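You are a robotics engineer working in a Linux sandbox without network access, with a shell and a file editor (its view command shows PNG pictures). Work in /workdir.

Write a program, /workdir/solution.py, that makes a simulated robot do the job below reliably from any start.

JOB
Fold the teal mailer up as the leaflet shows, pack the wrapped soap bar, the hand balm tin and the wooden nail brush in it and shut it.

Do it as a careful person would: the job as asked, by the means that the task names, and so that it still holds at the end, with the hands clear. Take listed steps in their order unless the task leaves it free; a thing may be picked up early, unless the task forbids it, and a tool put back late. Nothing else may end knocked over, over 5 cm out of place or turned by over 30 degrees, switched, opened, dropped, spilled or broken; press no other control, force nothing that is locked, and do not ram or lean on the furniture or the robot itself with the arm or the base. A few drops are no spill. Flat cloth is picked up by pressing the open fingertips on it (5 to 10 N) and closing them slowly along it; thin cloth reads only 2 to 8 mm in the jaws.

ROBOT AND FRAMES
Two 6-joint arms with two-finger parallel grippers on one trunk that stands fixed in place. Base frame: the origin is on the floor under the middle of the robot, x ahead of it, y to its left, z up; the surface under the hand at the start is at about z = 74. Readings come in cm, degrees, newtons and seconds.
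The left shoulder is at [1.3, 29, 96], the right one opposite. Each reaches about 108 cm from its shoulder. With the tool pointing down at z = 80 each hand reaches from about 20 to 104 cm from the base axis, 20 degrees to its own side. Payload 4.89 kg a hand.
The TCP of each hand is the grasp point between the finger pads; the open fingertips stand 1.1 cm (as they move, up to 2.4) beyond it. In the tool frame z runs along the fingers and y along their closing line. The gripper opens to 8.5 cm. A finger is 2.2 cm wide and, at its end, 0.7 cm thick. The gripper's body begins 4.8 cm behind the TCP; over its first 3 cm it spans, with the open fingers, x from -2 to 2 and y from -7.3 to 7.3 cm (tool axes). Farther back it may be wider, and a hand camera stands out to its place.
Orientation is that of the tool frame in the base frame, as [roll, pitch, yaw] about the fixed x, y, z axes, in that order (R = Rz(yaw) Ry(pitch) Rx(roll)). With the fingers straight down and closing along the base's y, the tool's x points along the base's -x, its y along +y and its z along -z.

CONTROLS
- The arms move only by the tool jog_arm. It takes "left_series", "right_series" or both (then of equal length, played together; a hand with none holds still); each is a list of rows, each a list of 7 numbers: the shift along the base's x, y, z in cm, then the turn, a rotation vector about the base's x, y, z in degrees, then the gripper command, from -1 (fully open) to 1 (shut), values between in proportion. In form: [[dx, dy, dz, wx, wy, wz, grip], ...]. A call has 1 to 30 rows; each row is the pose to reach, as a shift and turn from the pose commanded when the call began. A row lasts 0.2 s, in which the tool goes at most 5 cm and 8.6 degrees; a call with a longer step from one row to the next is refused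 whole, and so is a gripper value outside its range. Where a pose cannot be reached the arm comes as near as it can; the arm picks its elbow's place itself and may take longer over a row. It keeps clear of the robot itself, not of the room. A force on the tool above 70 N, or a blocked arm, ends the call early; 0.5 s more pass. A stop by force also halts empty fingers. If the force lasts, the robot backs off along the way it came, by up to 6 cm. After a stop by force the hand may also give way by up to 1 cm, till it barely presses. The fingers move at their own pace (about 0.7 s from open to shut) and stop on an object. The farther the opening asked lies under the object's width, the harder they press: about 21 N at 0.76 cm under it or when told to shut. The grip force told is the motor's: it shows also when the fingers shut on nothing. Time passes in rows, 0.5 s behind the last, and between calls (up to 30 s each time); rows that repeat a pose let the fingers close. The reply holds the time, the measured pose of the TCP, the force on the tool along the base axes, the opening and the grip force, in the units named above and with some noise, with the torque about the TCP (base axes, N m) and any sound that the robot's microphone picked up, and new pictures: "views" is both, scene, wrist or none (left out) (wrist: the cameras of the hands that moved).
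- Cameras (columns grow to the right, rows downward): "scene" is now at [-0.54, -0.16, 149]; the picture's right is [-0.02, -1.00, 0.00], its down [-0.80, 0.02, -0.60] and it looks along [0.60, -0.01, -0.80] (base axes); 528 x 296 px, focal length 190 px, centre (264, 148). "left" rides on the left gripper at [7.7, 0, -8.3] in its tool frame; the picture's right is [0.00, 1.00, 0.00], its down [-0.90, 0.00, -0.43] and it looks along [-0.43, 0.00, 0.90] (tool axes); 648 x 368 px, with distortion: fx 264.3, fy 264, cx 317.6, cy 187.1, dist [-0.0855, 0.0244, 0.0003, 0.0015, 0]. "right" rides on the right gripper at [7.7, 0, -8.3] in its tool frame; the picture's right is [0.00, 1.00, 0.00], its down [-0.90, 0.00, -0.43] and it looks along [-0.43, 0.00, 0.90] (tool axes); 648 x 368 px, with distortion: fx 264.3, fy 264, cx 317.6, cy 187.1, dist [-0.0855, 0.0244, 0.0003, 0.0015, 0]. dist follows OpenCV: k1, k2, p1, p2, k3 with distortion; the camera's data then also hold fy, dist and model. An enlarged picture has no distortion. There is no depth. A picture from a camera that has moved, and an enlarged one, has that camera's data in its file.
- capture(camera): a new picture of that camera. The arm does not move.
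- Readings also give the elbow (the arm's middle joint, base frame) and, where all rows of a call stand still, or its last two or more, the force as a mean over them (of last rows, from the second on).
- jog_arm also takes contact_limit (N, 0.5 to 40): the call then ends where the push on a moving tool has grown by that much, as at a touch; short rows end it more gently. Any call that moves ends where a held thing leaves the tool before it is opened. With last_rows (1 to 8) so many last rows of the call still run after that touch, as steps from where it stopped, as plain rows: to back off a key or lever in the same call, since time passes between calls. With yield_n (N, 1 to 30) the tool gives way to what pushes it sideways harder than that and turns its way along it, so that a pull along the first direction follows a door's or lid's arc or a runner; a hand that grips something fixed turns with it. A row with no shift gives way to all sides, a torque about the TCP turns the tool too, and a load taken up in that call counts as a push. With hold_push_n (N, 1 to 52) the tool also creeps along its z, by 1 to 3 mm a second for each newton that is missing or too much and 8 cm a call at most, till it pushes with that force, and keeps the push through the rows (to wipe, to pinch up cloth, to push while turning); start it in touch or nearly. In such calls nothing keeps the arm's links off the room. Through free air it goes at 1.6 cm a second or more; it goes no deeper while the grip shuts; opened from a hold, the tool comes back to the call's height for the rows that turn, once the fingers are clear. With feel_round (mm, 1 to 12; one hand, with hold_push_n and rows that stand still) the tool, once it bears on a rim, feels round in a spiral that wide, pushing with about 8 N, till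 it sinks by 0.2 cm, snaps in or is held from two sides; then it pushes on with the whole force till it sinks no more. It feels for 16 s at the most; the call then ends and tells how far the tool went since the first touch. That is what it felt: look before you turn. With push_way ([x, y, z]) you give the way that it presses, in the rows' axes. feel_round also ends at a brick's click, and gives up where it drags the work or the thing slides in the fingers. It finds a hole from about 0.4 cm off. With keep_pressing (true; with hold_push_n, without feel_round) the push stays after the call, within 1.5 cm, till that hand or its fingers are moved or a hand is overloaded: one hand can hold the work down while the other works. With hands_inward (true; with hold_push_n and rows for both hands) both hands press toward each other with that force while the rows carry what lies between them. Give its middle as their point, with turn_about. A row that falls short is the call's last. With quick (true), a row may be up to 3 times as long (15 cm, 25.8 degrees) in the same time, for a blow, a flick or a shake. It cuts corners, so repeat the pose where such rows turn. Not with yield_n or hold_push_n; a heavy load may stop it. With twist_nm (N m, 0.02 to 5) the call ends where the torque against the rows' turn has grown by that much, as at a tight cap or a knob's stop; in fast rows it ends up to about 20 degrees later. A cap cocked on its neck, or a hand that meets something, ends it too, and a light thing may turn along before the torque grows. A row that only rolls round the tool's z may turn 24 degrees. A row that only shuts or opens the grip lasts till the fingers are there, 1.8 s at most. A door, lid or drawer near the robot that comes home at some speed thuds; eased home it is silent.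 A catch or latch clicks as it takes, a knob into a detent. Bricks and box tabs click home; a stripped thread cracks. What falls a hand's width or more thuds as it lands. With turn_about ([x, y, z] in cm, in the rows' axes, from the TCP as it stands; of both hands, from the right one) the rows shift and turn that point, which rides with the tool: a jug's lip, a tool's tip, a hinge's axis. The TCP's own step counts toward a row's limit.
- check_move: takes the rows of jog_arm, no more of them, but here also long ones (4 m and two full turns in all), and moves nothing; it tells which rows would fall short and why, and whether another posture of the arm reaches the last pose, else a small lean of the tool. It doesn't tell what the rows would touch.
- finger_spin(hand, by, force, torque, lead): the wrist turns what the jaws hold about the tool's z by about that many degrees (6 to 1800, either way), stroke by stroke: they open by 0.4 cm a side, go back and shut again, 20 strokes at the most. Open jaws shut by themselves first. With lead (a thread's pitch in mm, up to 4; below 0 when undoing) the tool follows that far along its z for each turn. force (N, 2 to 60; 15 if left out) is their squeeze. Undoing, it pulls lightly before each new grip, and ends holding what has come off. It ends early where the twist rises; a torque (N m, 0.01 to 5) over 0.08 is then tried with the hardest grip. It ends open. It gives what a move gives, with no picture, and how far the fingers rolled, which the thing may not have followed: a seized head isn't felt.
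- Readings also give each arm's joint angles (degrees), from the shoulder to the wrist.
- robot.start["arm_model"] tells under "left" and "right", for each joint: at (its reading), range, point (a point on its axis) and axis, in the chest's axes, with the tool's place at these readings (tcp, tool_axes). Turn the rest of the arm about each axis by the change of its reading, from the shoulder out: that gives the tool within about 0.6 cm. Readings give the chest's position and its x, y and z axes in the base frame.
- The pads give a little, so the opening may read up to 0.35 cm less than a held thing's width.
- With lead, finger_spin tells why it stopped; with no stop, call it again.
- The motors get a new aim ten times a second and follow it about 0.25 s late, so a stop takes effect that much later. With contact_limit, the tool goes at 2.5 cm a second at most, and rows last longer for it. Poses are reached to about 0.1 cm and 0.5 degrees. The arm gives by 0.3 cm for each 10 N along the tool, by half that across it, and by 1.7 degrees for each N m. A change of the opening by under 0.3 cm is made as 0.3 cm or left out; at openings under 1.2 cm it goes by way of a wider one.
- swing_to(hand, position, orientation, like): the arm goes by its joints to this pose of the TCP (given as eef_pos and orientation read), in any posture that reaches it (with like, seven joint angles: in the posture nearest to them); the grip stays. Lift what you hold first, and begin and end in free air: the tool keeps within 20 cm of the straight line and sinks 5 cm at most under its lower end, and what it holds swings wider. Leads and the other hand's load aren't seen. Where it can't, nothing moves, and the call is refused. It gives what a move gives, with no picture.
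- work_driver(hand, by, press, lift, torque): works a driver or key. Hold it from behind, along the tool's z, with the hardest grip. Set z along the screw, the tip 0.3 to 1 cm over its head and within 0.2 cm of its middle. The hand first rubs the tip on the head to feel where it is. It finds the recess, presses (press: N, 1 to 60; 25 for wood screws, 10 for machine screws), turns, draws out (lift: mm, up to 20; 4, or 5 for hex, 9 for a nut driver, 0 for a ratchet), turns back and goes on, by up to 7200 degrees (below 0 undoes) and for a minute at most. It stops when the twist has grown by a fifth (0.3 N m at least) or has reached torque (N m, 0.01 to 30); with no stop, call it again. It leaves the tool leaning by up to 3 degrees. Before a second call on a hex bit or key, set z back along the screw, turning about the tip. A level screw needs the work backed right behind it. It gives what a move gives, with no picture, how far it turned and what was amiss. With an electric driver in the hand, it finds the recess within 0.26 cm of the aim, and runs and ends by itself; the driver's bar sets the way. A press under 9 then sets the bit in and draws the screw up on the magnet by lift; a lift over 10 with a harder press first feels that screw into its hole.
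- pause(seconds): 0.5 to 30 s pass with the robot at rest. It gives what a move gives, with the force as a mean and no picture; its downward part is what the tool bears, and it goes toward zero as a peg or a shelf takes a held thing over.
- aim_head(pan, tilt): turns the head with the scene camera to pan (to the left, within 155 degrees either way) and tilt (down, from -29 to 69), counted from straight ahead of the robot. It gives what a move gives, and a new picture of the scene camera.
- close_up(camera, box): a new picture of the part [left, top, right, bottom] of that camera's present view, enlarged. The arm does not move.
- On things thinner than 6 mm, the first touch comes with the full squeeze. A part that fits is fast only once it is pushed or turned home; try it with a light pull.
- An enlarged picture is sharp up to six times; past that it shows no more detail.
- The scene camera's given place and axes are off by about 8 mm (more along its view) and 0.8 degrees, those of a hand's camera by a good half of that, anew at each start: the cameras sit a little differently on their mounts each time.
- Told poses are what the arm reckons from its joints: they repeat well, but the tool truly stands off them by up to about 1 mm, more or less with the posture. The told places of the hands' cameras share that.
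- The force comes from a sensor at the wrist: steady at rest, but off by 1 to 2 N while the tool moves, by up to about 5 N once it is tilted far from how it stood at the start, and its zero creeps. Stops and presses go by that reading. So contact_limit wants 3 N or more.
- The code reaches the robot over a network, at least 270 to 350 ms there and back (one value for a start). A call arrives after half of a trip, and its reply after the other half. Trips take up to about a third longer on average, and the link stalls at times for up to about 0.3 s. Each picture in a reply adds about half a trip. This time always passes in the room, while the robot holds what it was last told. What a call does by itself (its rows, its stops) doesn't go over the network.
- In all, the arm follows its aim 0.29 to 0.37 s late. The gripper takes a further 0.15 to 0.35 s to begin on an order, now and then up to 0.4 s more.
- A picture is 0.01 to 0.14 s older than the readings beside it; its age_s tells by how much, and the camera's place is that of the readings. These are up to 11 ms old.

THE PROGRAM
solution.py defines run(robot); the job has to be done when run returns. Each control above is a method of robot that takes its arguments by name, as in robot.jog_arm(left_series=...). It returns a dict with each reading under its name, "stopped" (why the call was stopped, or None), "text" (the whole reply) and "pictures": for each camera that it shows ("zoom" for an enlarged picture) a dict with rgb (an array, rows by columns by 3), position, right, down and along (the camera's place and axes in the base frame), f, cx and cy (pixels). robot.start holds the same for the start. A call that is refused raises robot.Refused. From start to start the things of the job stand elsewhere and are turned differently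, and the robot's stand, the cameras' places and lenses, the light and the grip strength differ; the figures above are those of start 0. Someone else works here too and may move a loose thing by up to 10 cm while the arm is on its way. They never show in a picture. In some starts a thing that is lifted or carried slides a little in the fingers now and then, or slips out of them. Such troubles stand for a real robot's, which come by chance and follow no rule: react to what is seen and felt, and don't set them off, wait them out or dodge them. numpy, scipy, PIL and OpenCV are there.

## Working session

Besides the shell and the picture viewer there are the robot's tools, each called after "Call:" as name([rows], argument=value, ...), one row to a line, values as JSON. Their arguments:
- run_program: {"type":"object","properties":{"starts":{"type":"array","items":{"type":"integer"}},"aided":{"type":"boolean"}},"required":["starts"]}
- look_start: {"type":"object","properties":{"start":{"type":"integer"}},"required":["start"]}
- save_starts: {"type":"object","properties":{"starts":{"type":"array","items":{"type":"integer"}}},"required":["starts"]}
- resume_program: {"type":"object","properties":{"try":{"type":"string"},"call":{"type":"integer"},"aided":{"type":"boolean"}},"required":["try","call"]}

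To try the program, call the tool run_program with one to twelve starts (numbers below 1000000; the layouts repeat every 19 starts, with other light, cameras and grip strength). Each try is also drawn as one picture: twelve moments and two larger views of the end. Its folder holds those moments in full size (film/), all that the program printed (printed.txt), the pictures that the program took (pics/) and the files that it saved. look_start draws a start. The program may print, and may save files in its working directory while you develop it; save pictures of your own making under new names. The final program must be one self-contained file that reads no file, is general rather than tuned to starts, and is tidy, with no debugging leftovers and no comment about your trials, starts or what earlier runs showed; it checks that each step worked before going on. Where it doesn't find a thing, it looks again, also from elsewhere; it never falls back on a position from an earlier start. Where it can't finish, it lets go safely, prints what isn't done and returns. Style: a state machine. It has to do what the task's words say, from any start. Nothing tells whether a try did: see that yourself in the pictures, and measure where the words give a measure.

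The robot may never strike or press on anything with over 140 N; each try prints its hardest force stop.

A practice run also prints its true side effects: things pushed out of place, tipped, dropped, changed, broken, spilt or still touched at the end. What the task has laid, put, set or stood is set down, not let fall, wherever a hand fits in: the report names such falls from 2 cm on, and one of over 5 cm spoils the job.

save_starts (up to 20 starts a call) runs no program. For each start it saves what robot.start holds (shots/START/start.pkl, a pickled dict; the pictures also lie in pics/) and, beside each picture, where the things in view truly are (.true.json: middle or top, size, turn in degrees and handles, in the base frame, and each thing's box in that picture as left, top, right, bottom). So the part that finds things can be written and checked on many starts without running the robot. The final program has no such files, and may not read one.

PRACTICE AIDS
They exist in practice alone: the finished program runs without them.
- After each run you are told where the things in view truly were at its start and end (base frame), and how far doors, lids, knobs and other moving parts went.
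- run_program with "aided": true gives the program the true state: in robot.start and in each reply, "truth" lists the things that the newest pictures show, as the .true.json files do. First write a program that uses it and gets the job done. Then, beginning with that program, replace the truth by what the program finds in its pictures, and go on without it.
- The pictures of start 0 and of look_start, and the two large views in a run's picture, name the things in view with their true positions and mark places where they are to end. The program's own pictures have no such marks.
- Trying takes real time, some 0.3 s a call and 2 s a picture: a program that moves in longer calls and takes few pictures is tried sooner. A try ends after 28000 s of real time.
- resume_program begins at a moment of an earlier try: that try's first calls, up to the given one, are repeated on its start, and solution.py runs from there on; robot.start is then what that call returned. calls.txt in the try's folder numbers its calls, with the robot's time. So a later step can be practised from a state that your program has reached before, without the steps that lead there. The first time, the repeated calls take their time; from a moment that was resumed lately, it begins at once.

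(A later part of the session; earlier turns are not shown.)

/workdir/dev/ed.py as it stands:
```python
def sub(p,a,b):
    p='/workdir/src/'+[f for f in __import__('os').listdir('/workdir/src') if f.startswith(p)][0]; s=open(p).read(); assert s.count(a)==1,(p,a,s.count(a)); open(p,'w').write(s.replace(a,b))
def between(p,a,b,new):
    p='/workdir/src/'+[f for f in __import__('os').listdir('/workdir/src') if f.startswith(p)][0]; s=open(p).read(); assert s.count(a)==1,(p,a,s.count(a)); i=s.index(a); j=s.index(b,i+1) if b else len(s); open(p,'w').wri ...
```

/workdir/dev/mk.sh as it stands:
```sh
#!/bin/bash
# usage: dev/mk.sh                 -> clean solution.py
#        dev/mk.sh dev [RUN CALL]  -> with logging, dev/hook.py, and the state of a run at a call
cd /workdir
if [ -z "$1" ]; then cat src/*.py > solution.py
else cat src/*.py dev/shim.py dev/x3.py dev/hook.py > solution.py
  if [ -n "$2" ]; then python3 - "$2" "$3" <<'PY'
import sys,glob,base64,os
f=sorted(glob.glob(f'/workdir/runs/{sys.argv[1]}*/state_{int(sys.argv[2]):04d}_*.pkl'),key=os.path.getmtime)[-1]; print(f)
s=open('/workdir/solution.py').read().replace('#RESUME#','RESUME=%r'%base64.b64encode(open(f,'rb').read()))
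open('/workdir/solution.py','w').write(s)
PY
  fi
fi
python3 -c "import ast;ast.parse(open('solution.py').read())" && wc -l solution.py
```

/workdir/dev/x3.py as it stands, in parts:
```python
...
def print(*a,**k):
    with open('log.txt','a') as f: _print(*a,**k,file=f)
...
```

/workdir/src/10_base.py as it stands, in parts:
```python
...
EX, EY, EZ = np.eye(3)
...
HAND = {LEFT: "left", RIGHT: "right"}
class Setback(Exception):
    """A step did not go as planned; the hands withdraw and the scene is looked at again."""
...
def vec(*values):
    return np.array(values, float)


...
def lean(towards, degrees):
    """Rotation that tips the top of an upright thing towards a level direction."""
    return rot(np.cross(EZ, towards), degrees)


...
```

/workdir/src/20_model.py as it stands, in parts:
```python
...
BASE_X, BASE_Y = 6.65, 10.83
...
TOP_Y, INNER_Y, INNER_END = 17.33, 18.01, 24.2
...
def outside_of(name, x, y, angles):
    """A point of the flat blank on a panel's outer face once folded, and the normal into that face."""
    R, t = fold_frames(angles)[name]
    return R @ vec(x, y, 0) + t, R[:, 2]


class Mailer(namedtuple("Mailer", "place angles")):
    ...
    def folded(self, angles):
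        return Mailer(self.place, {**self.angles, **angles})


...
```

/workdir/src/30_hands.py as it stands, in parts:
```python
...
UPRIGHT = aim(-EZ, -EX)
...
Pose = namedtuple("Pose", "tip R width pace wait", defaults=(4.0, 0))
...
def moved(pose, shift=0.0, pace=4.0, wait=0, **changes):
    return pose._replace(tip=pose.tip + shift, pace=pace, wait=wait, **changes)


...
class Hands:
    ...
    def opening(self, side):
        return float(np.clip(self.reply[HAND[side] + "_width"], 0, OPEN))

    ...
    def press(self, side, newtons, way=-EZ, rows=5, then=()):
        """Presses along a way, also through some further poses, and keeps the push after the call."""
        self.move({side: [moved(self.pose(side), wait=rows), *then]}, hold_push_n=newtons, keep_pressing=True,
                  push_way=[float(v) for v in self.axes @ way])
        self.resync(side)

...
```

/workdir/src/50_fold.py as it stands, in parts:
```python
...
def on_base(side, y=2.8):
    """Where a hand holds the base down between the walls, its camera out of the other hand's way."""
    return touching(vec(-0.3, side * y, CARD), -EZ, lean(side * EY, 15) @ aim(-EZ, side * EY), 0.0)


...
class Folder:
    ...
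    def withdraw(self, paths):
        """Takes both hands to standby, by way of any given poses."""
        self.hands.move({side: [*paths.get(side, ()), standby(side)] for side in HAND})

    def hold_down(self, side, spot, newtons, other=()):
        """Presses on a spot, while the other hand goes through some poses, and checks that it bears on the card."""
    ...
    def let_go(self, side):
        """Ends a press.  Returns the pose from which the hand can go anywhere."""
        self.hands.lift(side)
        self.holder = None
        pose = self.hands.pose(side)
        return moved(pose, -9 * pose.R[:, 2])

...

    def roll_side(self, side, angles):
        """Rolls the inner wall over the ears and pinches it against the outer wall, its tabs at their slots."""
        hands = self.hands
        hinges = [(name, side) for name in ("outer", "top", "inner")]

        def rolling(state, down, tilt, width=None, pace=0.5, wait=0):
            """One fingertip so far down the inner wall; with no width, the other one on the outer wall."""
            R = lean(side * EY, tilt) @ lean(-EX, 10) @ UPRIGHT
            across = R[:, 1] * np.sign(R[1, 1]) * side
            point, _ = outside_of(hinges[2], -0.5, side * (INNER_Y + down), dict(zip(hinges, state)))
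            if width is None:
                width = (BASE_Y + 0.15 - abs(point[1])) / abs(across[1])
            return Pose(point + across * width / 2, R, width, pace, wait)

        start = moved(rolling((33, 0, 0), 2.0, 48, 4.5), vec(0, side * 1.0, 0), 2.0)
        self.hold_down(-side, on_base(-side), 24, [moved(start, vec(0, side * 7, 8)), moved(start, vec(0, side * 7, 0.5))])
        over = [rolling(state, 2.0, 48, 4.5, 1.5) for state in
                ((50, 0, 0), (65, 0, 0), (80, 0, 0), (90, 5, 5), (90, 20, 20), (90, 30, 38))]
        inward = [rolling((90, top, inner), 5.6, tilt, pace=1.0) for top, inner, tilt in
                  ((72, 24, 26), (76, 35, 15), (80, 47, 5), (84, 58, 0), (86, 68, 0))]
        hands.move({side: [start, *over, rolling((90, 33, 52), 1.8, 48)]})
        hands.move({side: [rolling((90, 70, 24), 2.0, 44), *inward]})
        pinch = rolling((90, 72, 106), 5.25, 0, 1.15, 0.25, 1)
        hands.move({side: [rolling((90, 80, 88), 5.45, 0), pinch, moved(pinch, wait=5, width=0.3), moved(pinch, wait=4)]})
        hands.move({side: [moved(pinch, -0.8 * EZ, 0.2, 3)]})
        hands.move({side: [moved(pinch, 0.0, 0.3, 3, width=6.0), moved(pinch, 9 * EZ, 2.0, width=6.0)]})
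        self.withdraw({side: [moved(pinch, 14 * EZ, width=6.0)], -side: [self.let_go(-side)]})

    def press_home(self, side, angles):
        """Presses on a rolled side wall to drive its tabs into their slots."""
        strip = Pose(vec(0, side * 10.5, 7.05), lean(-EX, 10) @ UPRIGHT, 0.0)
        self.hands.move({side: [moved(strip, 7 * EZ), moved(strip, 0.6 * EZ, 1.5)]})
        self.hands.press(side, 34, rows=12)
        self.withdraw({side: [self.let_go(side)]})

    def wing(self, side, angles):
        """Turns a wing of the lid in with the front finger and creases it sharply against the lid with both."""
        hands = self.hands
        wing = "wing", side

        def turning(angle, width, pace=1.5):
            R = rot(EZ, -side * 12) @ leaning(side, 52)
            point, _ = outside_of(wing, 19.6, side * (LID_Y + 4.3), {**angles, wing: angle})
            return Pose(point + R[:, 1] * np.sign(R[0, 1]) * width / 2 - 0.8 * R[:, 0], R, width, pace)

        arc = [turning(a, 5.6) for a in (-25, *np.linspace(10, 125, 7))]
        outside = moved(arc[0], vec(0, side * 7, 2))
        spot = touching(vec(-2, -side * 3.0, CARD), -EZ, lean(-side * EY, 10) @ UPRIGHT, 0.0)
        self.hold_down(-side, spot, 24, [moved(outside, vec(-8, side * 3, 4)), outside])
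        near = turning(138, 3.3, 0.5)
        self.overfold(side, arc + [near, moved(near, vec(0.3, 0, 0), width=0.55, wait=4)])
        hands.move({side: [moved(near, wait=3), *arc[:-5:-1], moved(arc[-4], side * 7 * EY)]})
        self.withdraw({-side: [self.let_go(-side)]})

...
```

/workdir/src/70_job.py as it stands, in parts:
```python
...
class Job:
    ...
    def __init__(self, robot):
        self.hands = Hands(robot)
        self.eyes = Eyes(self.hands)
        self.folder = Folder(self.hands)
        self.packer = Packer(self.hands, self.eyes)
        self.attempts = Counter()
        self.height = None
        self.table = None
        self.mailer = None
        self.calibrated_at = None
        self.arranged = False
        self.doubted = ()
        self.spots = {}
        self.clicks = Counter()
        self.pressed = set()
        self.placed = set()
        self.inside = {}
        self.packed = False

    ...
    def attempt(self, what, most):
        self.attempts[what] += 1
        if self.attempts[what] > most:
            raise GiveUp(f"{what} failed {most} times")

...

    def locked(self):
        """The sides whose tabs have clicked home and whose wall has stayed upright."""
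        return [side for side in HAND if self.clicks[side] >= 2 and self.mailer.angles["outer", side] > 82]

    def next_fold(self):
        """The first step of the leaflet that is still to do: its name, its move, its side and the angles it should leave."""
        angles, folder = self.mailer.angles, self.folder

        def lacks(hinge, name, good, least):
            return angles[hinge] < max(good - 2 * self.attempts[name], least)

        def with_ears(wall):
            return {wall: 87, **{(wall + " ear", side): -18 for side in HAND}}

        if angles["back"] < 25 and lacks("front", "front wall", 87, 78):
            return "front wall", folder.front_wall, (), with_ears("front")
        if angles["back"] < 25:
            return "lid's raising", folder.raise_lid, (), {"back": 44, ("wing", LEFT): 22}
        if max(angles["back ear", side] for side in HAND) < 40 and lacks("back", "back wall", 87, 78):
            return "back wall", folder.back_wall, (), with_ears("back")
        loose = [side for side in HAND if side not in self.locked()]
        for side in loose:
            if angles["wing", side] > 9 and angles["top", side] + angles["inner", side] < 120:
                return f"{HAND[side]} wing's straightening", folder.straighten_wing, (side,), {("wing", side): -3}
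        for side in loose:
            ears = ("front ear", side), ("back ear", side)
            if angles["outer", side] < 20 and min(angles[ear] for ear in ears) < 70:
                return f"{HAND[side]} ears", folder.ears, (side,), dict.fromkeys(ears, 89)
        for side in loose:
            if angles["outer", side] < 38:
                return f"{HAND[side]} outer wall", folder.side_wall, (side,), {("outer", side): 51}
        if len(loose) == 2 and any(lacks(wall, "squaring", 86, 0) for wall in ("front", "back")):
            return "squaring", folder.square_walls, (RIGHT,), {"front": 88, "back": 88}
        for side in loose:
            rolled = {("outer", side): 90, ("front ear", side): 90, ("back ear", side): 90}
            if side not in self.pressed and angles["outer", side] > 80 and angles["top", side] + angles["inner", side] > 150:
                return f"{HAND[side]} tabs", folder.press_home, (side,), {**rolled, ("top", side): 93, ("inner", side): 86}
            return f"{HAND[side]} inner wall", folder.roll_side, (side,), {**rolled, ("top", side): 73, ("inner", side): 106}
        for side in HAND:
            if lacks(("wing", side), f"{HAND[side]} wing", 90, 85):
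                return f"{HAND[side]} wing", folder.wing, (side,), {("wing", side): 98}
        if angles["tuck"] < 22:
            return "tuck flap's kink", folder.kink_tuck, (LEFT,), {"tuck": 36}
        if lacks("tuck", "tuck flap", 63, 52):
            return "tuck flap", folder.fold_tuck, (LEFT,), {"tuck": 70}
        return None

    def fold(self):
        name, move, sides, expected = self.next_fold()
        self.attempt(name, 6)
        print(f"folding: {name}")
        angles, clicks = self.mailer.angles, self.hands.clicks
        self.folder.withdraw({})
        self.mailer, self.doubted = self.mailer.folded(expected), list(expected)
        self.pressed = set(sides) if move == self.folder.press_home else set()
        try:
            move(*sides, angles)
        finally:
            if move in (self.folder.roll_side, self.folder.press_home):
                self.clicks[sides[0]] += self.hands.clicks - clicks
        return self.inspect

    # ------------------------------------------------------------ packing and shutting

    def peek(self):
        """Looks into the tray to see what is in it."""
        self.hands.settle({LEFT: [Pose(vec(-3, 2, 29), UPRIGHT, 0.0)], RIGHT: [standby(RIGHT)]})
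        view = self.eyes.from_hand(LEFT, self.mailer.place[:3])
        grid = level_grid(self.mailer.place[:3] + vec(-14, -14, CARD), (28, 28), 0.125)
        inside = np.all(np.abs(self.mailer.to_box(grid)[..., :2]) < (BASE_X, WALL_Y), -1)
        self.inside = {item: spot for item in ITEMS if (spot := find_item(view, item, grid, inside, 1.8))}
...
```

```bash
cd /workdir; cat runs/061_start12/log.txt | cut -c1-170; head -12 runs/061_start12/moves.txt | cut -c1-200
```

```text
[183 t=513]        fearL=89 bearL=90 wingL=-2 outerL=50 topL=1 innerL=1 fearR=90 wingR=-1 outerR=50 topR=1 innerR=1 [54.1, 3.0, 74.1] -89.0 0
[187 t=525]  L(-0.4 12.3 7.0) F(-0 3 1) w4.5 R(-0.2 -1.8 0.5) F(-6 -4 25) w0.0       front=88 back=85 outerL=90 topL=7 innerL=4 bearR=91 [54.1, 3.0, 74.1] -89.0 0
187 up o/t/i 90 7 4 f/b 88 85 ears 90 90 tip [-0.41 12.28  6.95] F [-0.  3.  1.] w4.47 g0
188 (90, 25, 8) r1.4 o/t/i 90 13 8 f/b 88 85 ears 90 91 tip [-0.42 11.34  7.22] F [1. 4. 4.] w4.09 g1
189 (90, 48, 12) r1.7 o/t/i 90 40 11 f/b 88 85 ears 90 91 tip [-0.38 10.2   6.99] F [1. 4. 5.] w3.60 g1
190 (90, 68, 18) r2.2 o/t/i 90 79 9 f/b 88 85 ears 91 91 tip [-0.42  9.57  5.87] F [1. 3. 5.] w4.47 g2
191 (90, 78, 26) r3.2 o/t/i 90 92 8 f/b 88 86 ears 91 90 tip [-0.42  9.01  4.84] F [-1. -0.  3.] w4.87 g0
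192 (90, 84, 36) r4.2 o/t/i 90 99 18 f/b 88 86 ears 90 90 tip [-0.46  8.75  3.97] F [1. 1. 4.] w4.87 g2
193 (90, 88, 48) r5.0 o/t/i 90 99 34 f/b 88 86 ears 90 90 tip [-0.45  8.72  2.93] F [-0. -1.  4.] w4.61 g1
194 (90, 90, 60) r5.5 o/t/i 90 99 50 f/b 88 86 ears 90 90 tip [-0.44  9.05  1.95] F [-0. -1.  3.] w3.71 g0
195 (90, 90, 70) r5.7 o/t/i 90 99 60 f/b 88 86 ears 90 90 tip [-0.49  9.47  1.43] F [-1. -1.  3.] w2.96 g1
196 (90, 84, 84) r5.5 o/t/i 89 88 78 f/b 88 86 ears 90 90 tip [-0.45  9.82  1.47] F [ 0. -4.  2.] w2.35 g8
197 pinch o/t/i 90 70 109 f/b 87 86 ears 90 90 tip [-0.46 10.4   1.61] F [ 1. -1.  2.] w1.07 g8
198 hard o/t/i 90 71 109 f/b 87 86 ears 90 90 tip [-0.43 10.46  1.61] F [1. 3. 3.] w0.93 g32
199 up1 o/t/i 90 71 109 f/b 87 86 ears 90 90 tip [-0.43 10.46  1.61] F [ 3.  2. -4.] w0.93 g33
[200 t=548]  L(-0.4 10.5 1.6) F(3 2 -4) w0.9 R(-0.2 -1.7 0.5) F(-4 -4 25) w0.0       topL=71 innerL=109 [54.1, 3.0, 74.1] -89.0 0
201 relax o/t/i 90 77 102 f/b 87 86 ears 90 90 tip [-0.44 10.41  1.92] F [-1.  0.  0.] w1.13 g0
202 down o/t/i 90 78 101 f/b 87 86 ears 90 90 tip [-0.43 10.4   1.09] F [-1. -0.  1.] w1.13 g0
203 open o/t/i 90 78 101 f/b 87 86 ears 90 90 tip [-0.41 10.36  1.63] F [-1. -0.  1.] w6.03 g0
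[207 t=564]        topL=78 innerL=101 [54.1, 3.0, 74.1] -89.0 0
207 free o/t/i 90 78 101 f/b nan nan ears 90 90 tip [-5.92 26.97 20.  ] F [-0. -0. -0.] w0.00 g34
      # 209 heard: click, click
[212 t=576]        topL=93 innerL=86 [54.1, 3.0, 74.1] -89.0 0
212 home o/t/i 90 93 86 f/b nan nan ears 90 90 tip [-6.05 27.04 20.01] F [ 0.  0. -0.] w0.00 g34
[216 t=588]  L(-0.3 1.8 0.5) F(-6 1 23) w0.0 R(-0.5 -12.3 7.0) F(3 -3 -1) w4.5       back=88 outerR=90 topR=7 innerR=5 [54.1, 3.0, 74.1] -89.0 0
216 up o/t/i 90 7 5 f/b 88 88 ears 90 91 tip [ -0.48 -12.25   6.99] F [ 3. -3. -1.] w4.52 g0
217 (90, 25, 8) r1.4 o/t/i 90 14 9 f/b 88 88 ears 90 91 tip [ -0.46 -11.41   7.22] F [ 3. -5.  1.] w4.12 g0
218 (90, 48, 12) r1.7 o/t/i 90 39 11 f/b 88 88 ears 90 91 tip [ -0.46 -10.2    7.04] F [ 3. -5.  3.] w3.65 g1
219 (90, 68, 18) r2.2 o/t/i 90 76 9 f/b 88 88 ears 90 91 tip [-0.42 -9.62  5.96] F [ 3. -4.  4.] w4.44 g2
220 (90, 78, 26) r3.2 o/t/i 90 94 7 f/b 88 88 ears 91 91 tip [-0.5  -9.06  4.88] F [ 0. -4.  2.] w4.67 g2
221 (90, 84, 36) r4.2 o/t/i 90 100 15 f/b 88 88 ears 90 91 tip [-0.53 -8.74  4.05] F [ 0. -0.  3.] w4.93 g1
222 (90, 88, 48) r5.0 o/t/i 90 100 34 f/b 88 88 ears 90 91 tip [-0.57 -8.77  2.97] F [ 2. -1.  4.] w4.44 g2
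      # 223 STOP stopped in row 2 (right hand): the held thing left the tool;
224 (90, 90, 60) r5.5 o/t/i 90 99 49 f/b 88 88 ears 90 90 tip [-0.51 -9.12  1.96] F [-2.  2.  3.] w3.71 g1
225 (90, 90, 70) r5.7 o/t/i 90 99 60 f/b 88 88 ears 90 90 tip [-0.56 -9.52  1.38] F [0. 2. 2.] w2.96 g1
226 (90, 84, 84) r5.5 o/t/i 89 87 78 f/b 88 88 ears 90 90 tip [-0.53 -9.86  1.4 ] F [-2.  4.  2.] w2.35 g12
      # 227 heard: click, click
      # 227 STOP stopped in row 4 (right hand): the held thing left the tool;
228 pinch o/t/i 90 81 98 f/b 89 89 ears 90 90 tip [ -0.49 -10.42   1.58] F [0. 1. 1.] w1.16 g0
229 hard o/t/i 90 82 98 f/b 89 89 ears 90 90 tip [ -0.52 -10.53   1.55] F [-3. -3.  1.] w0.93 g32
230 up1 o/t/i 90 82 98 f/b 89 89 ears 90 90 tip [ -0.48 -10.53   1.55] F [-1. -3. -7.] w0.93 g32
[231 t=615]  L(-0.2 1.8 0.5) F(-5 2 23) w0.0 R(-0.5 -10.5 1.5) F(-1 -3 -7) w0.9       front=89 bearR=90 topR=82 innerR=98 [54.2, 3.0, 74.2] -89.0 0
232 relax o/t/i 90 82 97 f/b 89 89 ears 90 90 tip [ -0.5  -10.44   1.88] F [-0. -0. -0.] w1.13 g0
233 down o/t/i 90 82 97 f/b 89 89 ears 90 90 tip [ -0.52 -10.44   1.05] F [0. 1. 2.] w1.13 g0
234 open o/t/i 90 82 97 f/b 89 89 ears 90 90 tip [ -0.46 -10.44   1.6 ] F [-0.  1.  1.] w6.03 g0
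[238 t=631]        innerR=97 [54.2, 3.0, 74.1] -89.0 0
238 free o/t/i 90 82 97 f/b nan nan ears 90 90 tip [ -5.96 -26.99  20.  ] F [-0.  0.  0.] w0.00 g34
[243 t=642]        topR=94 innerR=85 [54.2, 3.0, 74.1] -89.0 0
243 home o/t/i 90 94 85 f/b nan nan ears 90 nan tip [ -6.04 -26.96  20.07] F [-0. -0. -1.] w0.00 g34
173 jog_arm t=485  | L*(47.8 30.0 96.4) F(0 -1 0) w0.00 | R*(48.6 -24.0 96.3) F(0 -0 0) w0.00  fearL=89 wingL=23 outerL=50 topL=1 innerL=1 fearR=90 bearR=91 wingR=-2 outerR=50 topR=1 innerR=1
174 jog_arm t=490  | L*(56.7 22.4 89.9) F(-1 -0 1) w4.99 | R*(54.0 -0.6 77.1) F(0 -1 -1) w0.00  front=88 back=87 lid=-1
175 jog_arm t=492 hold_push_n keep_pressing push_way | L (56.7 22.4 89.9) F(-1 -0 1) w4.99 | R*(53.9 -0.5 76.8) F(-4 -3 20) w0.00  
176 jog_arm t=495  | L*(59.8 16.4 89.9) F(-1 0 0) w0.55 | R (53.9 -0.5 76.8) F(-5 -3 24) w0.00  bearL=90
177 jog_arm t=499  | L*(63.0 16.6 89.8) F(1 2 -2) w0.55 | R (53.9 -0.5 76.8) F(-5 -3 23) w0.00  back=85 lid=-0 wingL=-15
178 pause t=504 seconds | L (63.0 16.6 89.7) F(1 1 -2) w0.55 | R (53.9 -0.5 76.8) F(-5 -3 24) w0.00  
179 jog_arm t=507  | L*(62.3 24.7 89.7) F(0 -1 -2) w4.00 | R (53.9 -0.5 76.8) F(-5 -4 23) w0.00  wingL=-2
180 jog_arm t=509  | L (62.4 24.7 89.7) F(0 -1 -2) w4.00 | R*(53.9 -0.5 78.2) F(-0 -1 -1) w0.00  
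181 jog_arm t=513  | L*(47.8 29.9 96.3) F(-0 -0 -0) w0.00 | R*(48.5 -24.1 96.4) F(-1 0 -0) w0.00  
184 jog_arm t=518  | L*(52.9 32.8 79.2) F(-0 -1 1) w4.47 | R*(53.9 0.6 77.1) F(-1 -1 -1) w0.00  
185 jog_arm t=521 hold_push_n keep_pressing push_way | L (52.9 32.8 79.3) F(-0 -0 1) w4.47 | R*(53.9 0.7 76.8) F(-5 -3 19) w0.00  
186 jog_arm t=525  | L*(53.1 16.9 82.3) F(-0 3 1) w4.47 | R (53.9 0.7 76.8) F(-6 -4 25) w0.00  outerL=90 topL=7 innerL=4
```

```bash
cd /workdir
python3 - <<'E'
import sys; sys.path.insert(0,'dev')
from ed import *
between('50','    def roll_side(self','    def wing(self','''    def roll_side(self, side, angles):
        """Rolls the inner wall over the ears and pinches it against the outer wall, its tabs at their slots.

        The fingertip first slides towards the wall's free edge, so that the narrow top strip takes the fold.
        """
        hands = self.hands
        hinges = [(name, side) for name in ("outer", "top", "inner")]

        def posture(tilt):
            R = lean(side * EY, tilt) @ lean(-EX, 10) @ UPRIGHT
            return R, R[:, 1] * np.sign(R[1, 1]) * side

        def rolling(state, down, tilt, width=None, pace=0.7, wait=1):
            """One fingertip so far down the inner wall; with no width, the other one on the outer wall."""
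            R, across = posture(tilt)
            point, _ = outside_of(hinges[2], -0.5, side * (INNER_Y + down), dict(zip(hinges, state)))
            if width is None:
                width = (BASE_Y + 0.15 - abs(point[1])) / abs(across[1])
            return Pose(point + across * width / 2, R, width, pace, wait)

        def astride(outer):
            R, across = posture(48)
            point, _ = outside_of(hinges[0], -0.5, side * (BASE_Y + 3.8), {hinges[0]: outer})
            return Pose(point - across * 4.15, R, 8.3, 0.7)

        if angles["top", side] + angles["inner", side] < 45:
            entry = [rolling(state, 1.2, 48, 4.5, 1.5, 0) for state in ((30, 0, 0), (50, 0, 0), (65, 0, 0), (80, 0, 0), (90, 5, 5))]
            entry += [rolling((90, 25, 8), 1.4, 48, 4.0), rolling((90, 48, 12), 1.7, 48, 3.5)]
        else:
            entry = [astride(outer) for outer in (35, 50, 70, 90)]
        beside = moved(entry[0], vec(0, side * 8, 1))
        self.hold_down(-side, on_base(-side), 24, [moved(beside, 8 * EZ), beside])
        hands.move({side: entry + [rolling((90, 68, 18), 2.2, 46), rolling((90, 78, 26), 3.2, 36), rolling((90, 84, 36), 4.2, 22, wait=4)]})
        pinch = rolling((90, 72, 106), 5.3, 0, 1.15, 0.25, 2)
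        hands.move({side: [rolling((90, 88, 48), 5.0, 10), rolling((90, 90, 60), 5.5, 2), rolling((90, 90, 70), 5.7, 0, wait=3),
                           rolling((90, 84, 84), 5.5, 0, pace=0.4, wait=3), pinch]})
        for rise in (0, 0.3, 0.6, 0.9):
            hands.move({side: [moved(pinch, rise * EZ, 0.2, 4, width=0.3)]})
            if hands.opening(side) < 1.2:
                break
        else:
            raise Setback("the inner wall does not come up to the outer one")
        hands.move({side: [moved(pinch, rise * EZ, wait=4), moved(pinch, -0.6 * EZ, 0.2, 3)]})
        hands.move({side: [moved(pinch, 0.0, 0.3, 3, width=6.0), moved(pinch, 9 * EZ, 2.0, width=6.0)]})
        self.withdraw({side: [moved(pinch, 14 * EZ, width=6.0)], -side: [self.let_go(-side)]})

    def press_home(self, side, newtons, angles):
        """Presses on a rolled side wall to drive its tabs into their slots."""
        strip = Pose(vec(0, side * 10.5, 7.05), lean(-EX, 10) @ UPRIGHT, 0.0)
        self.hands.move({side: [moved(strip, 7 * EZ), moved(strip, 0.6 * EZ, 1.5)]})
        self.hands.press(side, newtons, rows=12)
        self.withdraw({side: [self.let_go(side)]})

''')
between('70','    def locked(self):','    def next_fold','''    def rolled(self, side):
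        angles = self.mailer.angles
        return angles["outer", side] > 81 and angles["top", side] + angles["inner", side] > 150

    def locked(self):
        """The sides that stay rolled and were pressed home: till both tabs clicked, or else twice."""
        return [side for side in HAND if self.rolled(side) and self.presses[side] >= (1 if self.clicks[side] >= 2 else 2)]

''')
between('70','''        for side in loose:
            rolled = {''','''        for side in HAND:
            if lacks(("wing"''','''        for side in loose:
            upright = {("outer", side): 90, ("front ear", side): 90, ("back ear", side): 90}
            if self.rolled(side):
                newtons = 46 if self.presses[side] else 34
                return f"{HAND[side]} tabs", folder.press_home, (side, newtons), {("top", side): 93, ("inner", side): 86}
            return f"{HAND[side]} inner wall", folder.roll_side, (side,), {**upright, ("top", side): 79, ("inner", side): 100}
''')
sub('70','if len(loose) == 2 and any(lacks(wall, "squaring", 86, 0)','if not any(map(self.rolled, HAND)) and any(lacks(wall, "squaring", 86, 0)')
between('70','    def fold(self):','    # ------------------------------------------------------------ packing and','''    def fold(self):
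        name, move, arguments, expected = self.next_fold()
        self.attempt(name, 6)
        print(f"folding: {name}")
        angles, clicks = self.mailer.angles, self.hands.clicks
        self.folder.withdraw({})
        self.mailer, self.doubted = self.mailer.folded(expected), list(expected)
        move(*arguments, angles)
        if move == self.folder.roll_side:
            self.clicks[arguments[0]], self.presses[arguments[0]] = self.hands.clicks - clicks, 0
        elif move == self.folder.press_home:
            self.clicks[arguments[0]] += self.hands.clicks - clicks
            self.presses[arguments[0]] += 1
        return self.inspect

''')
sub('70','self.pressed = set()\n        self.placed','self.presses = Counter()\n        self.placed')
E
echo "" > dev/hook.py; dev/mk.sh dev 059_start12 172; cat src/40_eyes.py
```

```text
/workdir/runs/059_start12/state_0172_fold.pkl
1815 solution.py


# ---------------------------------------------------------------- pictures

TEAL_EDGE = 0.13


def sample(image, pixels):
    """Values of a one-channel picture at pixels, interpolated."""
    return ndimage.map_coordinates(image, [pixels[..., 1], pixels[..., 0]], order=1, mode="nearest")


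def disc(radius):
    return cv2.getStructuringElement(cv2.MORPH_ELLIPSE, (2 * radius + 1, 2 * radius + 1))


def fill(canvas, pixels, value=1):
    cv2.fillPoly(canvas, [np.round(np.clip(pixels, -4000, 4000) * 8).astype(np.int32)], value, shift=3)


def tealness(colour):
    red, green, blue = np.moveaxis(colour, -1, 0)
    return (green - red - 2 * np.maximum(blue - 1.12 * green, 0)) / (green + red + 0.1)


class View:
    """A picture without distortion, its camera, and its colours as multiples of the table's colour."""

    def __init__(self, camera, picture, error, around):
        self.camera = camera
        self.focal = vec(picture["f"], picture.get("fy", picture["f"]))
        self.centre = vec(picture["cx"], picture["cy"]) - 0.5
        rgb = np.asarray(picture["rgb"], np.float32)
        if picture.get("dist") is not None:
            matrix = np.r_[np.c_[np.diag(self.focal), self.centre], [EZ]]
            rgb = cv2.undistort(rgb, matrix, np.asarray(picture["dist"], float))
        self.shape = rgb.shape[:2]
        self.told = np.asarray(picture["position"], float), np.c_[picture["right"], picture["down"], picture["along"]]
        self.correct(error)
        self.hidden = np.zeros(self.shape, np.uint8)
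        rgb = cv2.GaussianBlur(rgb, (0, 0), 0.7)
        self.colour = rgb / self._table_colour(rgb, around)

    def correct(self, error):
        """Sets the camera off its told place by a shift (cm) and a turn (degrees) in its own axes."""
        position, axes = self.told
        self.position = position + axes @ error[:3]
        self.axes = axes @ Rotation.from_rotvec(error[3:], degrees=True).as_matrix()

    def _table_colour(self, rgb, around):
        """The commonest greyish colour on the table's level round a point."""
        spots = around + np.mgrid[-15:26, -35:36, :1].reshape(3, -1).T
        pixels = self.pixels(spots)
        column, row = np.round(pixels[self.shows(pixels)]).astype(int).T
        colours = rgb[row, column] if len(row) > 200 else rgb[::8, ::8].reshape(-1, 3)
        colours = np.log(colours[(tealness(colours / 90) < 0.08) & (colours.max(1) > 45)] + 1)
        middle = np.median(colours, 0)
        for limit in (0.15, 0.08, 0.05):
            offset = colours - middle
            spread = np.ptp(offset, axis=1)
            middle = np.median(colours[spread <= max(limit, np.percentile(spread, 20))], 0)
        return np.exp(middle).astype(np.float32)

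    def pixels(self, points):
        seen = (points - self.position) @ self.axes
        return seen[..., :2] / np.maximum(seen[..., 2:], 1.0) * self.focal + self.centre

    def shows(self, pixels, margin=2):
        inside = np.all((pixels >= margin) & (pixels <= vec(*self.shape[::-1]) - 1 - margin), -1)
        return inside & (sample(self.hidden, pixels) == 0)

    def hide_hand(self, pose):
        """Marks where the camera's own gripper covers the picture."""
        tip, R, width = pose[:3]
        for finger in (-1, 1):
            for part in (((-0.2, -0.3), (width / 2 + 1.5, -0.3), (width / 2 + 2.3, 3.6), (-0.2, 3.6)),
                         ((-0.2, 3.0), (width / 2 + 2.3, 3.0), (width / 2 + 3.6, 4.8), (7.6, 8.5), (-0.2, 8.5))):
                inner = width / 2 if part[0][1] < 0 else 0
                corners = [tip + R @ vec(x, finger * max(y, y + inner * (y < 0)), -back)
                           for y, back in part for x in (-1.4, 1.4 if back < 3.3 else 2.3)]
                fill(self.hidden, cv2.convexHull(self.pixels(np.array(corners)).astype(np.float32))[:, 0])

    def from_above(self, grid):
        """The colours at a grid of points, and which of them the picture shows."""
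        pixels = self.pixels(grid).astype(np.float32)
        return cv2.remap(self.colour, pixels, None, cv2.INTER_LINEAR), self.shows(pixels)


class Eyes:
    """Takes views with the three cameras and keeps how far each one sits off its told place."""

    def __init__(self, hands):
        self.hands = hands
        self.errors = {camera: np.zeros(6) for camera in ("scene", *HAND.values())}
        self.head = None

    def turn_head(self, pan, tilt):
        picture = self.hands.call("aim_head", pan=pan, tilt=tilt)["pictures"]["scene"]
        self.head = View("scene", picture, np.zeros(6), vec(60, 0, 74))

    def from_head(self, around, half):
        """An enlarged view that reaches so far to either side of a point."""
        size = half * self.head.focal[0] / np.linalg.norm(around - self.head.position) * vec(1, 0.56)
        middle = np.clip(self.head.pixels(around), size, vec(*self.head.shape[::-1]) - size)
        box = [int(value) for value in (*(middle - size), *(middle + size))]
        picture = self.hands.call("close_up", camera="scene", box=box)["pictures"]["zoom"]
        return View("scene", picture, self.errors["scene"], around * (1, 1, 0) + self.hands.origin[2] * EZ)

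    def from_hand(self, side, around):
        picture = self.hands.call("capture", camera=HAND[side])["pictures"][HAND[side]]
        view = View(HAND[side], picture, self.errors[HAND[side]], around)
        view.hide_hand(self.hands.in_room(side))
        return view


def level_grid(corner, size, step):
    """Points on a level plane; rows run along x, columns along y."""
    rows, columns = np.meshgrid(np.arange(0, size[0], step), np.arange(0, size[1], step), indexing="ij")
    return corner + np.stack([rows, columns, 0 * rows], -1)


def best_match(evidence, grid, outlines, headings):
    """Where flat outlines cover the most evidence on a level grid: the share covered, the place and the heading."""
    step = grid[1, 0, 0] - grid[0, 0, 0]
    half = int(max(np.abs(outline).max() for outline in outlines) * 1.42 / step) + 2
    best = -np.inf, None, None
    for heading in headings:
        shape = np.zeros((2 * half + 1, 2 * half + 1), np.float32)
        for outline in outlines:
            fill(shape, (outline @ rot(EZ, heading).T)[:, 1::-1] / step + half)
        share = cv2.filter2D(evidence.astype(np.float32), -1, shape / shape.sum(), borderType=cv2.BORDER_CONSTANT)
        cell = np.unravel_index(share.argmax(), share.shape)
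        if share[cell] > best[0]:
            best = share[cell], grid[cell], float(heading)
    return best


# ---------------------------------------------------------------- measuring the mailer

class Silhouette:
    """What a view shows of teal card: its area, the distance to its border, and the brown cut edges on it."""

    def __init__(self, view):
        self.view = view
        teal = tealness(view.colour)
        closed = cv2.morphologyEx(teal, cv2.MORPH_CLOSE, disc(2))
        fine = cv2.resize(closed, None, fx=2, fy=2, interpolation=cv2.INTER_LINEAR) > TEAL_EDGE
        inside, outside = (cv2.distanceTransform(mask.astype(np.uint8), cv2.DIST_L2, 5) for mask in (fine, ~fine))
        self.distance = cv2.resize(np.where(fine, 0.5 - inside, outside - 0.5) / 2, view.shape[::-1], interpolation=cv2.INTER_AREA)
        known = view.hidden == 0
        self.area = (np.clip((closed - TEAL_EDGE) / 0.06, -1, 1) * known).astype(np.float32)
        self.lines = cv2.GaussianBlur(np.clip((closed - teal - 0.05) / 0.1, 0, 1) * (closed > TEAL_EDGE) * known, (0, 0), 1.5)

    def lift(self, R, t):
        """The step from a panel's outer face to the face that the camera sees."""
        return CARD * R[:, 2] * ((self.view.position - t) @ R[:, 2] > CARD / 2)

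    def draw(self, frames):
        """The mailer as this view would show it: each panel's number, the nearest on top."""
        canvas = np.zeros(self.view.shape, np.uint8)
        faces = [(number, EDGES[name][0] @ R.T + t + self.lift(R, t)) for number, (name, (R, t)) in enumerate(frames.items(), 1)]
        for number, corners in sorted(faces, key=lambda face: -np.linalg.norm(face[1].mean(0) - self.view.position)):
            fill(canvas, self.view.pixels(corners), number)
        return canvas

    def agreement(self, frames, hinge=None):
        """How well a state of the mailer explains the view, in pixels; with a hinge, its panel's cut edge counts too."""
        canvas = self.draw(frames)
        score = cv2.mean(self.area, canvas)[0] * cv2.countNonZero(canvas)
        if hinge is not None:
            R, t = frames[hinge]
            _, points, normals, cut = EDGES[hinge]
            points = (points[cut] + CARD / 2 * EZ) @ R.T + t
            towards = self.view.position - points
            facing = np.sum(normals[cut] @ R.T * towards, 1) > 0.3 * np.linalg.norm(towards, axis=1)
            score += 25 * np.sum(sample(self.lines, self.view.pixels(points[facing])))
        return score

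    def border(self, frames):
        """For each panel, those points of its outline that lie on the mailer's border in this view."""
        canvas, chosen = (self.draw(frames) > 0).astype(np.float32), {}
        for name, (R, t) in frames.items():
            _, points, normals, _ = EDGES[name]
            points = points + R.T @ self.lift(R, t)
            pixels = self.view.pixels(points @ R.T + t)
            along = self.view.pixels((points + 0.1 * np.cross(EZ, normals)) @ R.T + t) - pixels
            across = 3 * along[:, ::-1] * (1, -1) / (np.linalg.norm(along, axis=1, keepdims=True) + 1e-9)
            outward = self.view.pixels((points + 0.1 * normals) @ R.T + t) - pixels
            across *= np.sign(np.sum(across * outward, 1, keepdims=True))
            chosen[name] = points[(sample(canvas, pixels + across) < 0.1) & (sample(canvas, pixels - across) > 0.9)
                                  & self.view.shows(pixels + across) & self.view.shows(pixels - across)]
        return chosen

    def misses(self, frames, border):
        """How far, in pixels, the border points lie outside the teal area."""
        points = np.vstack([border[name] @ R.T + t for name, (R, t) in frames.items()])
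        return sample(self.distance, self.view.pixels(points))


def align(shapes, mailer, free=(), errors=None):
    """Fits the mailer's place and some of its hinges to the borders in the views.

    With errors (a dict by camera), it fits these too.  Returns the mailer and the share of its border that fits.
    """
    cameras = sorted(errors or ())

    def state(values):
        for shape in shapes if errors else ():
            errors[shape.view.camera] = values[3 + len(free):].reshape(-1, 6)[cameras.index(shape.view.camera)].copy()
            shape.view.correct(errors[shape.view.camera])
        return Mailer(mailer.place + np.insert(values[:3], 2, 0), mailer.angles).folded(
            {name: mailer.angles[name] + change for name, change in zip(free, values[3:])})

    def residuals(values, borders, scale):
        frames = state(values).frames()
        misses = np.concatenate([shape.misses(frames, border) for shape, border in zip(shapes, borders)])
        damped = np.sign(misses) * scale * np.sqrt(np.log1p((misses / scale) ** 2))
        return np.r_[damped, values[3:3 + len(free)] / 4, values[3 + len(free):] * 1.5]

    values = np.concatenate([np.zeros(3 + len(free))] + [errors[camera] for camera in cameras])
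    for scale in (6.0, 2.0, 1.0):
        frames = state(values).frames()
        borders = [shape.border(frames) for shape in shapes]
        for _ in range(5):
            now = residuals(values, borders, scale)
            slope = np.array([residuals(values + 0.03 * step, borders, scale) - now for step in np.eye(len(values))]).T / 0.03
            values = values - np.linalg.solve(slope.T @ slope + 0.01 * np.eye(len(values)), slope.T @ now)
    fitted = state(values)
    misses = np.concatenate([shape.misses(fitted.frames(), border) for shape, border in zip(shapes, borders)])
    return fitted, float(np.mean(np.abs(misses) < 2)) if len(misses) > 50 else 0.0


def agreement(shapes, mailer, hinge=None):
    frames = mailer.frames()
    return sum(shape.agreement(frames, hinge) for shape in shapes)


def search_place(shapes, mailer, strides):
    """Shifts and turns the mailer, in ever smaller strides, for as long as it explains the views better."""
    best = agreement(shapes, mailer)
    for stride in strides:
        steps = [sign * stride * step for step in (vec(1, 0, 0, 0), vec(0, 1, 0, 0), vec(0, 0, 0, 4)) for sign in (-1, 1)]
        while True:
            trials = [Mailer(mailer.place + step, mailer.angles) for step in steps]
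            scores = [agreement(shapes, trial) for trial in trials]
            if max(scores) <= best:
                break
            best, mailer = max(scores), trials[int(np.argmax(scores))]
    return mailer


def search_hinges(shapes, mailer, hinges):
    """Tries every angle for each hinge in turn; where the views cannot tell, the angle stays as it was."""
    for hinge in hinges:
        was = mailer.angles[hinge]
        angles = [was, *np.arange(-44, 116, 4.0)]
        scores = [agreement(shapes, mailer.folded({hinge: angle}), hinge) - min(2 * abs(angle - was), 60) for angle in angles]
        mailer = mailer.folded({hinge: angles[int(np.argmax(scores))]})
    return mailer


def find_blank(view, height):
    """The flat blank anywhere in a view, or None."""
    grid = level_grid(vec(15, -90, height + CARD), (110, 180), 1.0)
    colour, shown = view.from_above(grid)
    evidence = np.where(shown, np.where(tealness(colour) > TEAL_EDGE, 1, -1), 0)
    share, spot, heading = best_match(evidence, grid, [EDGES[name][0] for name in PANELS], range(-180, 180, 4))
    return Mailer(vec(*spot[:2], height, heading), FLAT) if share > 0.55 else None


def measure_mailer(views, mailer, hinges):
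    """The mailer as the views show it, starting from a guess in which some hinges are in doubt; None if it does not fit."""
    shapes = [Silhouette(view) for view in views]
    for strides, doubted in (((1.5, 0.5), hinges), ((6, 3, 1.5, 0.5), HINGES)):
        guess = mailer
        for _ in range(2):
            guess = search_hinges(shapes, search_place(shapes, guess, strides), doubted)
        fitted, share = align(shapes, guess, HINGES)
        if share > 0.7:
            return fitted
    return None


# ---------------------------------------------------------------- the table and the things on it

class Table:
    """A map of the table top: its front and left edge, and how much room there is at each place."""

    STEP = 0.5

    def __init__(self, view, mailer):
        self.grid = level_grid(vec(15, -90, mailer.place[2]), (115, 180), self.STEP)
        colour, shown = view.from_above(self.grid)
        red, green, blue = np.moveaxis(np.log(cv2.GaussianBlur(colour, (0, 0), 1.0) + 0.02), -1, 0)
        even = np.hypot(*np.gradient(green)) < 0.05
        bare = shown & even & (np.abs(red - blue) < 0.13) & (np.abs(red - green) < 0.08)
        blank = np.zeros(bare.shape, np.uint8)
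        for corners, *_ in EDGES.values():
            fill(blank, self.cells(mailer.to_base(corners))[:, ::-1])
        patches, _ = ndimage.label(ndimage.binary_opening(bare, disc(3)))
        beside = np.unique(patches[cv2.dilate(blank, disc(8)) > 0])
        top = np.isin(patches, [patch for patch in beside if patch and np.sum(patches == patch) > 1500])
        if top.sum() * self.STEP ** 2 < 2500:
            raise Setback("the table top was not made out")
        top = cv2.dilate(top.astype(np.uint8), disc(1))
        hull = np.zeros_like(top)
        fill(hull, cv2.convexHull(cv2.findNonZero(top))[:, 0])
        self.top = hull > 0
        self.front = np.median(self.grid[self.top.argmax(0), 0, 0][self.top.any(0)])
        self.left = np.median(self.grid[0, -1 - self.top[:, ::-1].argmax(1), 1][self.top.any(1)])
        self.free = top | cv2.dilate(blank, disc(5)) | (self.grid[..., 0] < self.front + 3)

    def clear_of(self, spots):
        """Notes which of the things on the table are loose ones; what remains must not be touched."""
        free = self.free > 0
        for item, spot in spots.items():
            free |= gap(item, spot, self.grid) < 3.5
        blocked = ndimage.binary_opening(~free, disc(2))
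        self.distance = ndimage.distance_transform_edt(~blocked) * self.STEP

    def cells(self, points):
        return (points - self.grid[0, 0])[..., :2] / self.STEP

    def room(self, points):
        return sample(self.distance, self.cells(points)[..., ::-1])

    def holds(self, points):
        return sample(self.top.astype(np.float32), self.cells(points)[..., ::-1]) > 0.5


def coloured_like(item, colour):
    red, green, blue = np.moveaxis(np.log(colour + 0.02), -1, 0)
    if item is TIN:
        return (red - green > 0.07) & (blue - green > 0.07) & (green > -1.7)
    yellow = red - green < 0.3 * (red - blue)
    return (red > green) & (green > -1.0) & (yellow & (red - blue > 0.28) if item is SOAP else ~yellow & (red - blue > 0.48))


def find_item(view, item, grid, allowed, slack):
    """Where a view shows a patch of a thing's colour and, within some slack, its size; None if nowhere."""
    step = grid[1, 0, 0] - grid[0, 0, 0]
    colour, shown = view.from_above(grid + ITEM_HEIGHT / 2 * EZ)
    mask = ndimage.binary_opening(coloured_like(item, colour) & shown & allowed, disc(1))
    mask = cv2.morphologyEx(mask.astype(np.uint8), cv2.MORPH_CLOSE, disc(int(1.3 / step)))
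    best = slack, None
    for outline in cv2.findContours(mask, cv2.RETR_EXTERNAL, cv2.CHAIN_APPROX_NONE)[0]:
        corners = grid[0, 0] + step * np.c_[cv2.boxPoints(cv2.minAreaRect(outline))[:, ::-1], np.zeros(4)]
        short, long = sorted(np.diff(corners[:3], axis=0), key=np.linalg.norm)
        size = vec(np.linalg.norm(long), np.linalg.norm(short))
        misfit = np.abs(size + step - vec(item.length, item.width) - 0.5).max()
        if misfit < best[0] and cv2.contourArea(outline) * step ** 2 > 0.55 * size.prod():
            heading = 0.0 if item is TIN else wrap(np.degrees(np.arctan2(long[1], long[0])), 180)
            best = misfit, Spot(corners.mean(0), heading)
    return best[1]
```

Call:
resume_program(try="059_start12", call=172, aided=true)

```text
start 12: the program ran to its end; ended at 805 s after 105 calls; force stops 0; side effects: none; picture: runs/062_start12/film.png
truly, at the start (base frame, cm): teal mailer middle [53.2, 3.0, 74.1], turned -87.0 degrees; wrapped soap bar middle [43.5, 34.6, 75.0], turned -22.0 degrees; teal mailer inside top [53.6, 3.0, 74.3], turned -87.0 degrees; hand balm tin middle [64.5, -27.9, 74.9], turned 95.0 degrees; wooden nail brush middle [45.6, -28.2, 75.0], turned -145.0 degrees; teal mailer left inner wall middle [52.1, 24.2, 74.1], turned to 0.0 degrees (shut 90.0, open 0.0); teal mailer left wall top middle [52.2, 20.7, 74.1], turned to 0.0 degrees (shut 90.0, open 0.0); teal mailer left back ear middle [62.2, 17.0, 74.1], turned to 0.0 degrees (shut 90.0, open 0.0); teal mailer left outer wall middle [52.4, 17.1, 74.1], turned to 0.0 degrees (shut 90.0, open 0.0); teal mailer left lid wing middle [72.3, 16.2, 74.1], turned to 0.0 degrees (shut 90.0, open 0.0); teal mailer left front ear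 middle [42.7, 16.0, 74.1], turned to -0.0 degrees (shut 90.0, open 0.0); teal mailer right inner wall middle [54.3, -18.2, 74.1], turned to 0.0 degrees (shut 90.0, open 0.0); leaflet middle [87.0, -32.5, 87.3], turned -94.0 degrees; teal mailer right wall top middle [54.1, -14.7, 74.1], turned to 0.0 degrees (shut 90.0, open 0.0); teal mailer back wall middle [63.1, 3.5, 74.1], turned to -0.0 degrees (shut 90.0, open 0.0); teal mailer right outer wall middle [53.9, -11.1, 74.1], turned to 0.0 degrees (shut 90.0, open 0.0)
truly, at the end (base frame, cm): teal mailer middle [54.5, 2.6, 74.1], turned -89.0 degrees; wrapped soap bar middle [41.5, 37.7, 75.0], turned -22.0 degrees; teal mailer inside top [54.9, 2.6, 74.3], turned -89.0 degrees; hand balm tin middle [64.5, -27.9, 74.9], turned 95.0 degrees; wooden nail brush middle [43.0, -31.8, 75.0], turned -146.0 degrees; teal mailer right inner wall middle [54.8, -15.0, 82.0], turned to 1.3 degrees (shut 90.0, open 0.0); teal mailer right lid wing middle [61.8, -9.4, 87.3], turned to -1.4 degrees (shut 90.0, open 0.0); teal mailer left lid wing middle [61.5, 14.9, 87.3], turned to -2.5 degrees (shut 90.0, open 0.0); teal mailer right wall top middle [54.7, -12.7, 79.3], turned to 1.2 degrees (shut 90.0, open 0.0); teal mailer left wall top middle [54.3, 13.1, 80.7], turned to 83.9 degrees (shut 90.0, open 0.0); teal mailer right front ear middle [50.9, -8.0, 77.4], turned to 89.8 degrees (shut 90.0, open 0.0); teal mailer right outer wall middle [54.7, -10.4, 76.6], turned to 48.7 degrees (shut 90.0, open 0.0); teal mailer left outer wall middle [54.3, 13.5, 77.4], turned to 89.6 degrees (shut 90.0, open 0.0); teal mailer left inner wall middle [54.3, 12.7, 77.5], turned to 95.5 degrees (shut 90.0, open 0.0); teal mailer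 tuck flap middle [61.9, 2.7, 96.5], turned to -0.0 degrees (shut 90.0, open 0.0); teal mailer right back ear middle [58.4, -7.8, 77.4], turned to 91.3 degrees (shut 90.0, open 0.0)
truly, parts that move: teal mailer left inner wall turns from 90 (shut) to 0 (open) degrees: 0 at the start, 0 to 109.6 on the way, 95.5 at the end; teal mailer left wall top turns from 90 (shut) to 0 (open) degrees: 0 at the start, 0 to 98.8 on the way, 83.9 at the end; teal mailer left back ear turns from 90 (shut) to 0 (open) degrees: 0 at the start, 0 to 90.8 on the way, 89.6 at the end; teal mailer left outer wall turns from 90 (shut) to 0 (open) degrees: 0 at the start, 0 to 90.4 on the way, 89.6 at the end; teal mailer left lid wing turns from 90 (shut) to 0 (open) degrees: 0 at the start, -14.8 to 23.4 on the way, -2.5 at the end; teal mailer left front ear turns from 90 (shut) to 0 (open) degrees: -0 at the start, -0 to 90.6 on the way, 89.6 at the end; teal mailer right inner wall turns from 90 (shut) to 0 (open) degrees: 0 at the start, 0 to 1.4 on the way, 1.3 at the end; teal mailer right wall top turns from 90 (shut) to 0 (open) degrees: 0 at the start, 0 to 1.4 on the way, 1.2 at the end
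```

```bash
cd /workdir; cat runs/062_start12/log.txt | cut -c1-240
```

```text
[172 t=481] folding: left wing's straightening
    see 0.7s [54.16  3.   73.95  0.76] d=[ 0.06  0.   -0.   -0.24] front=88 back=84 tuck=4(-0) fearL=96(89!) bearL=94(90) outerL=50 fearR=91 bearR=95(91) outerR=50 
[185 t=516] folding: left inner wall
      # 191 STOP stopped in row 8 (left hand): the held thing left the tool; 
    see 1.4s [54.2   3.02 73.95  0.68] d=[ 0.1   0.02 -0.   -0.32] front=88 back=85(86) tuck=4(-0) fearL=89 bearL=90 outerL=90 topL=80(78) innerL=28(101!) fearR=91 bearR=95(91) outerR=50 
[201 t=563] folding: left inner wall
      # 205 heard: click, click
    see 1.4s [54.25  2.96 73.95  0.67] d=[ 0.15  0.06 -0.   -0.33] front=88 back=86(88) lid=3(-0) tuck=3(-0) fearL=85(90) bearL=83(90!) outerL=90 topL=77(81) innerL=28(98!) fearR=91 bearR=95(91) outerR=50 
[216 t=609] folding: left inner wall
    see 1.3s [54.34  2.82 73.95  0.71] d=[ 0.14  0.02 -0.   -0.29] front=89 back=86(88) tuck=3(-0) fearL=87(90) bearL=90 outerL=90 topL=80(82) innerL=24(97!) fearR=91 bearR=95(91) outerR=50 
[231 t=656] folding: left inner wall
    see 1.3s [54.42  2.79 73.95  0.68] d=[ 0.12  0.09 -0.   -0.32] front=89 back=86(88) lid=3(-0) tuck=3(-0) fearL=86(90) bearL=90 outerL=90 topL=64(82!) innerL=39(97!) fearR=91 bearR=95(91) outerR=49 
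[246 t=704] folding: left inner wall
    see 1.3s [54.54  2.71 73.95  0.73] d=[ 0.14  0.11 -0.   -0.27] front=88 back=86(88) lid=3(-0) tuck=3(-0) fearL=85(90) bearL=90 outerL=90 topL=69(84!) innerL=36(96!) fearR=91 bearR=95(91) outerR=49 
[261 t=751] folding: left inner wall
    see 1.5s [54.59  2.63 73.95  0.81] d=[ 0.09  0.03 -0.   -0.19] front=89 back=86(88) lid=3(-0) tuck=3(-0) fearL=87(90) bearL=90 outerL=90 topL=80(84) innerL=24(96!) fearR=91 bearR=95(91) outerR=49 innerR=3(1) 
[276 t=797] stopped, as left inner wall failed 6 times: the mailer is not folded; the nail brush is not packed; the balm tin is not packed; the soap bar is not packed; the lid is not shut
```

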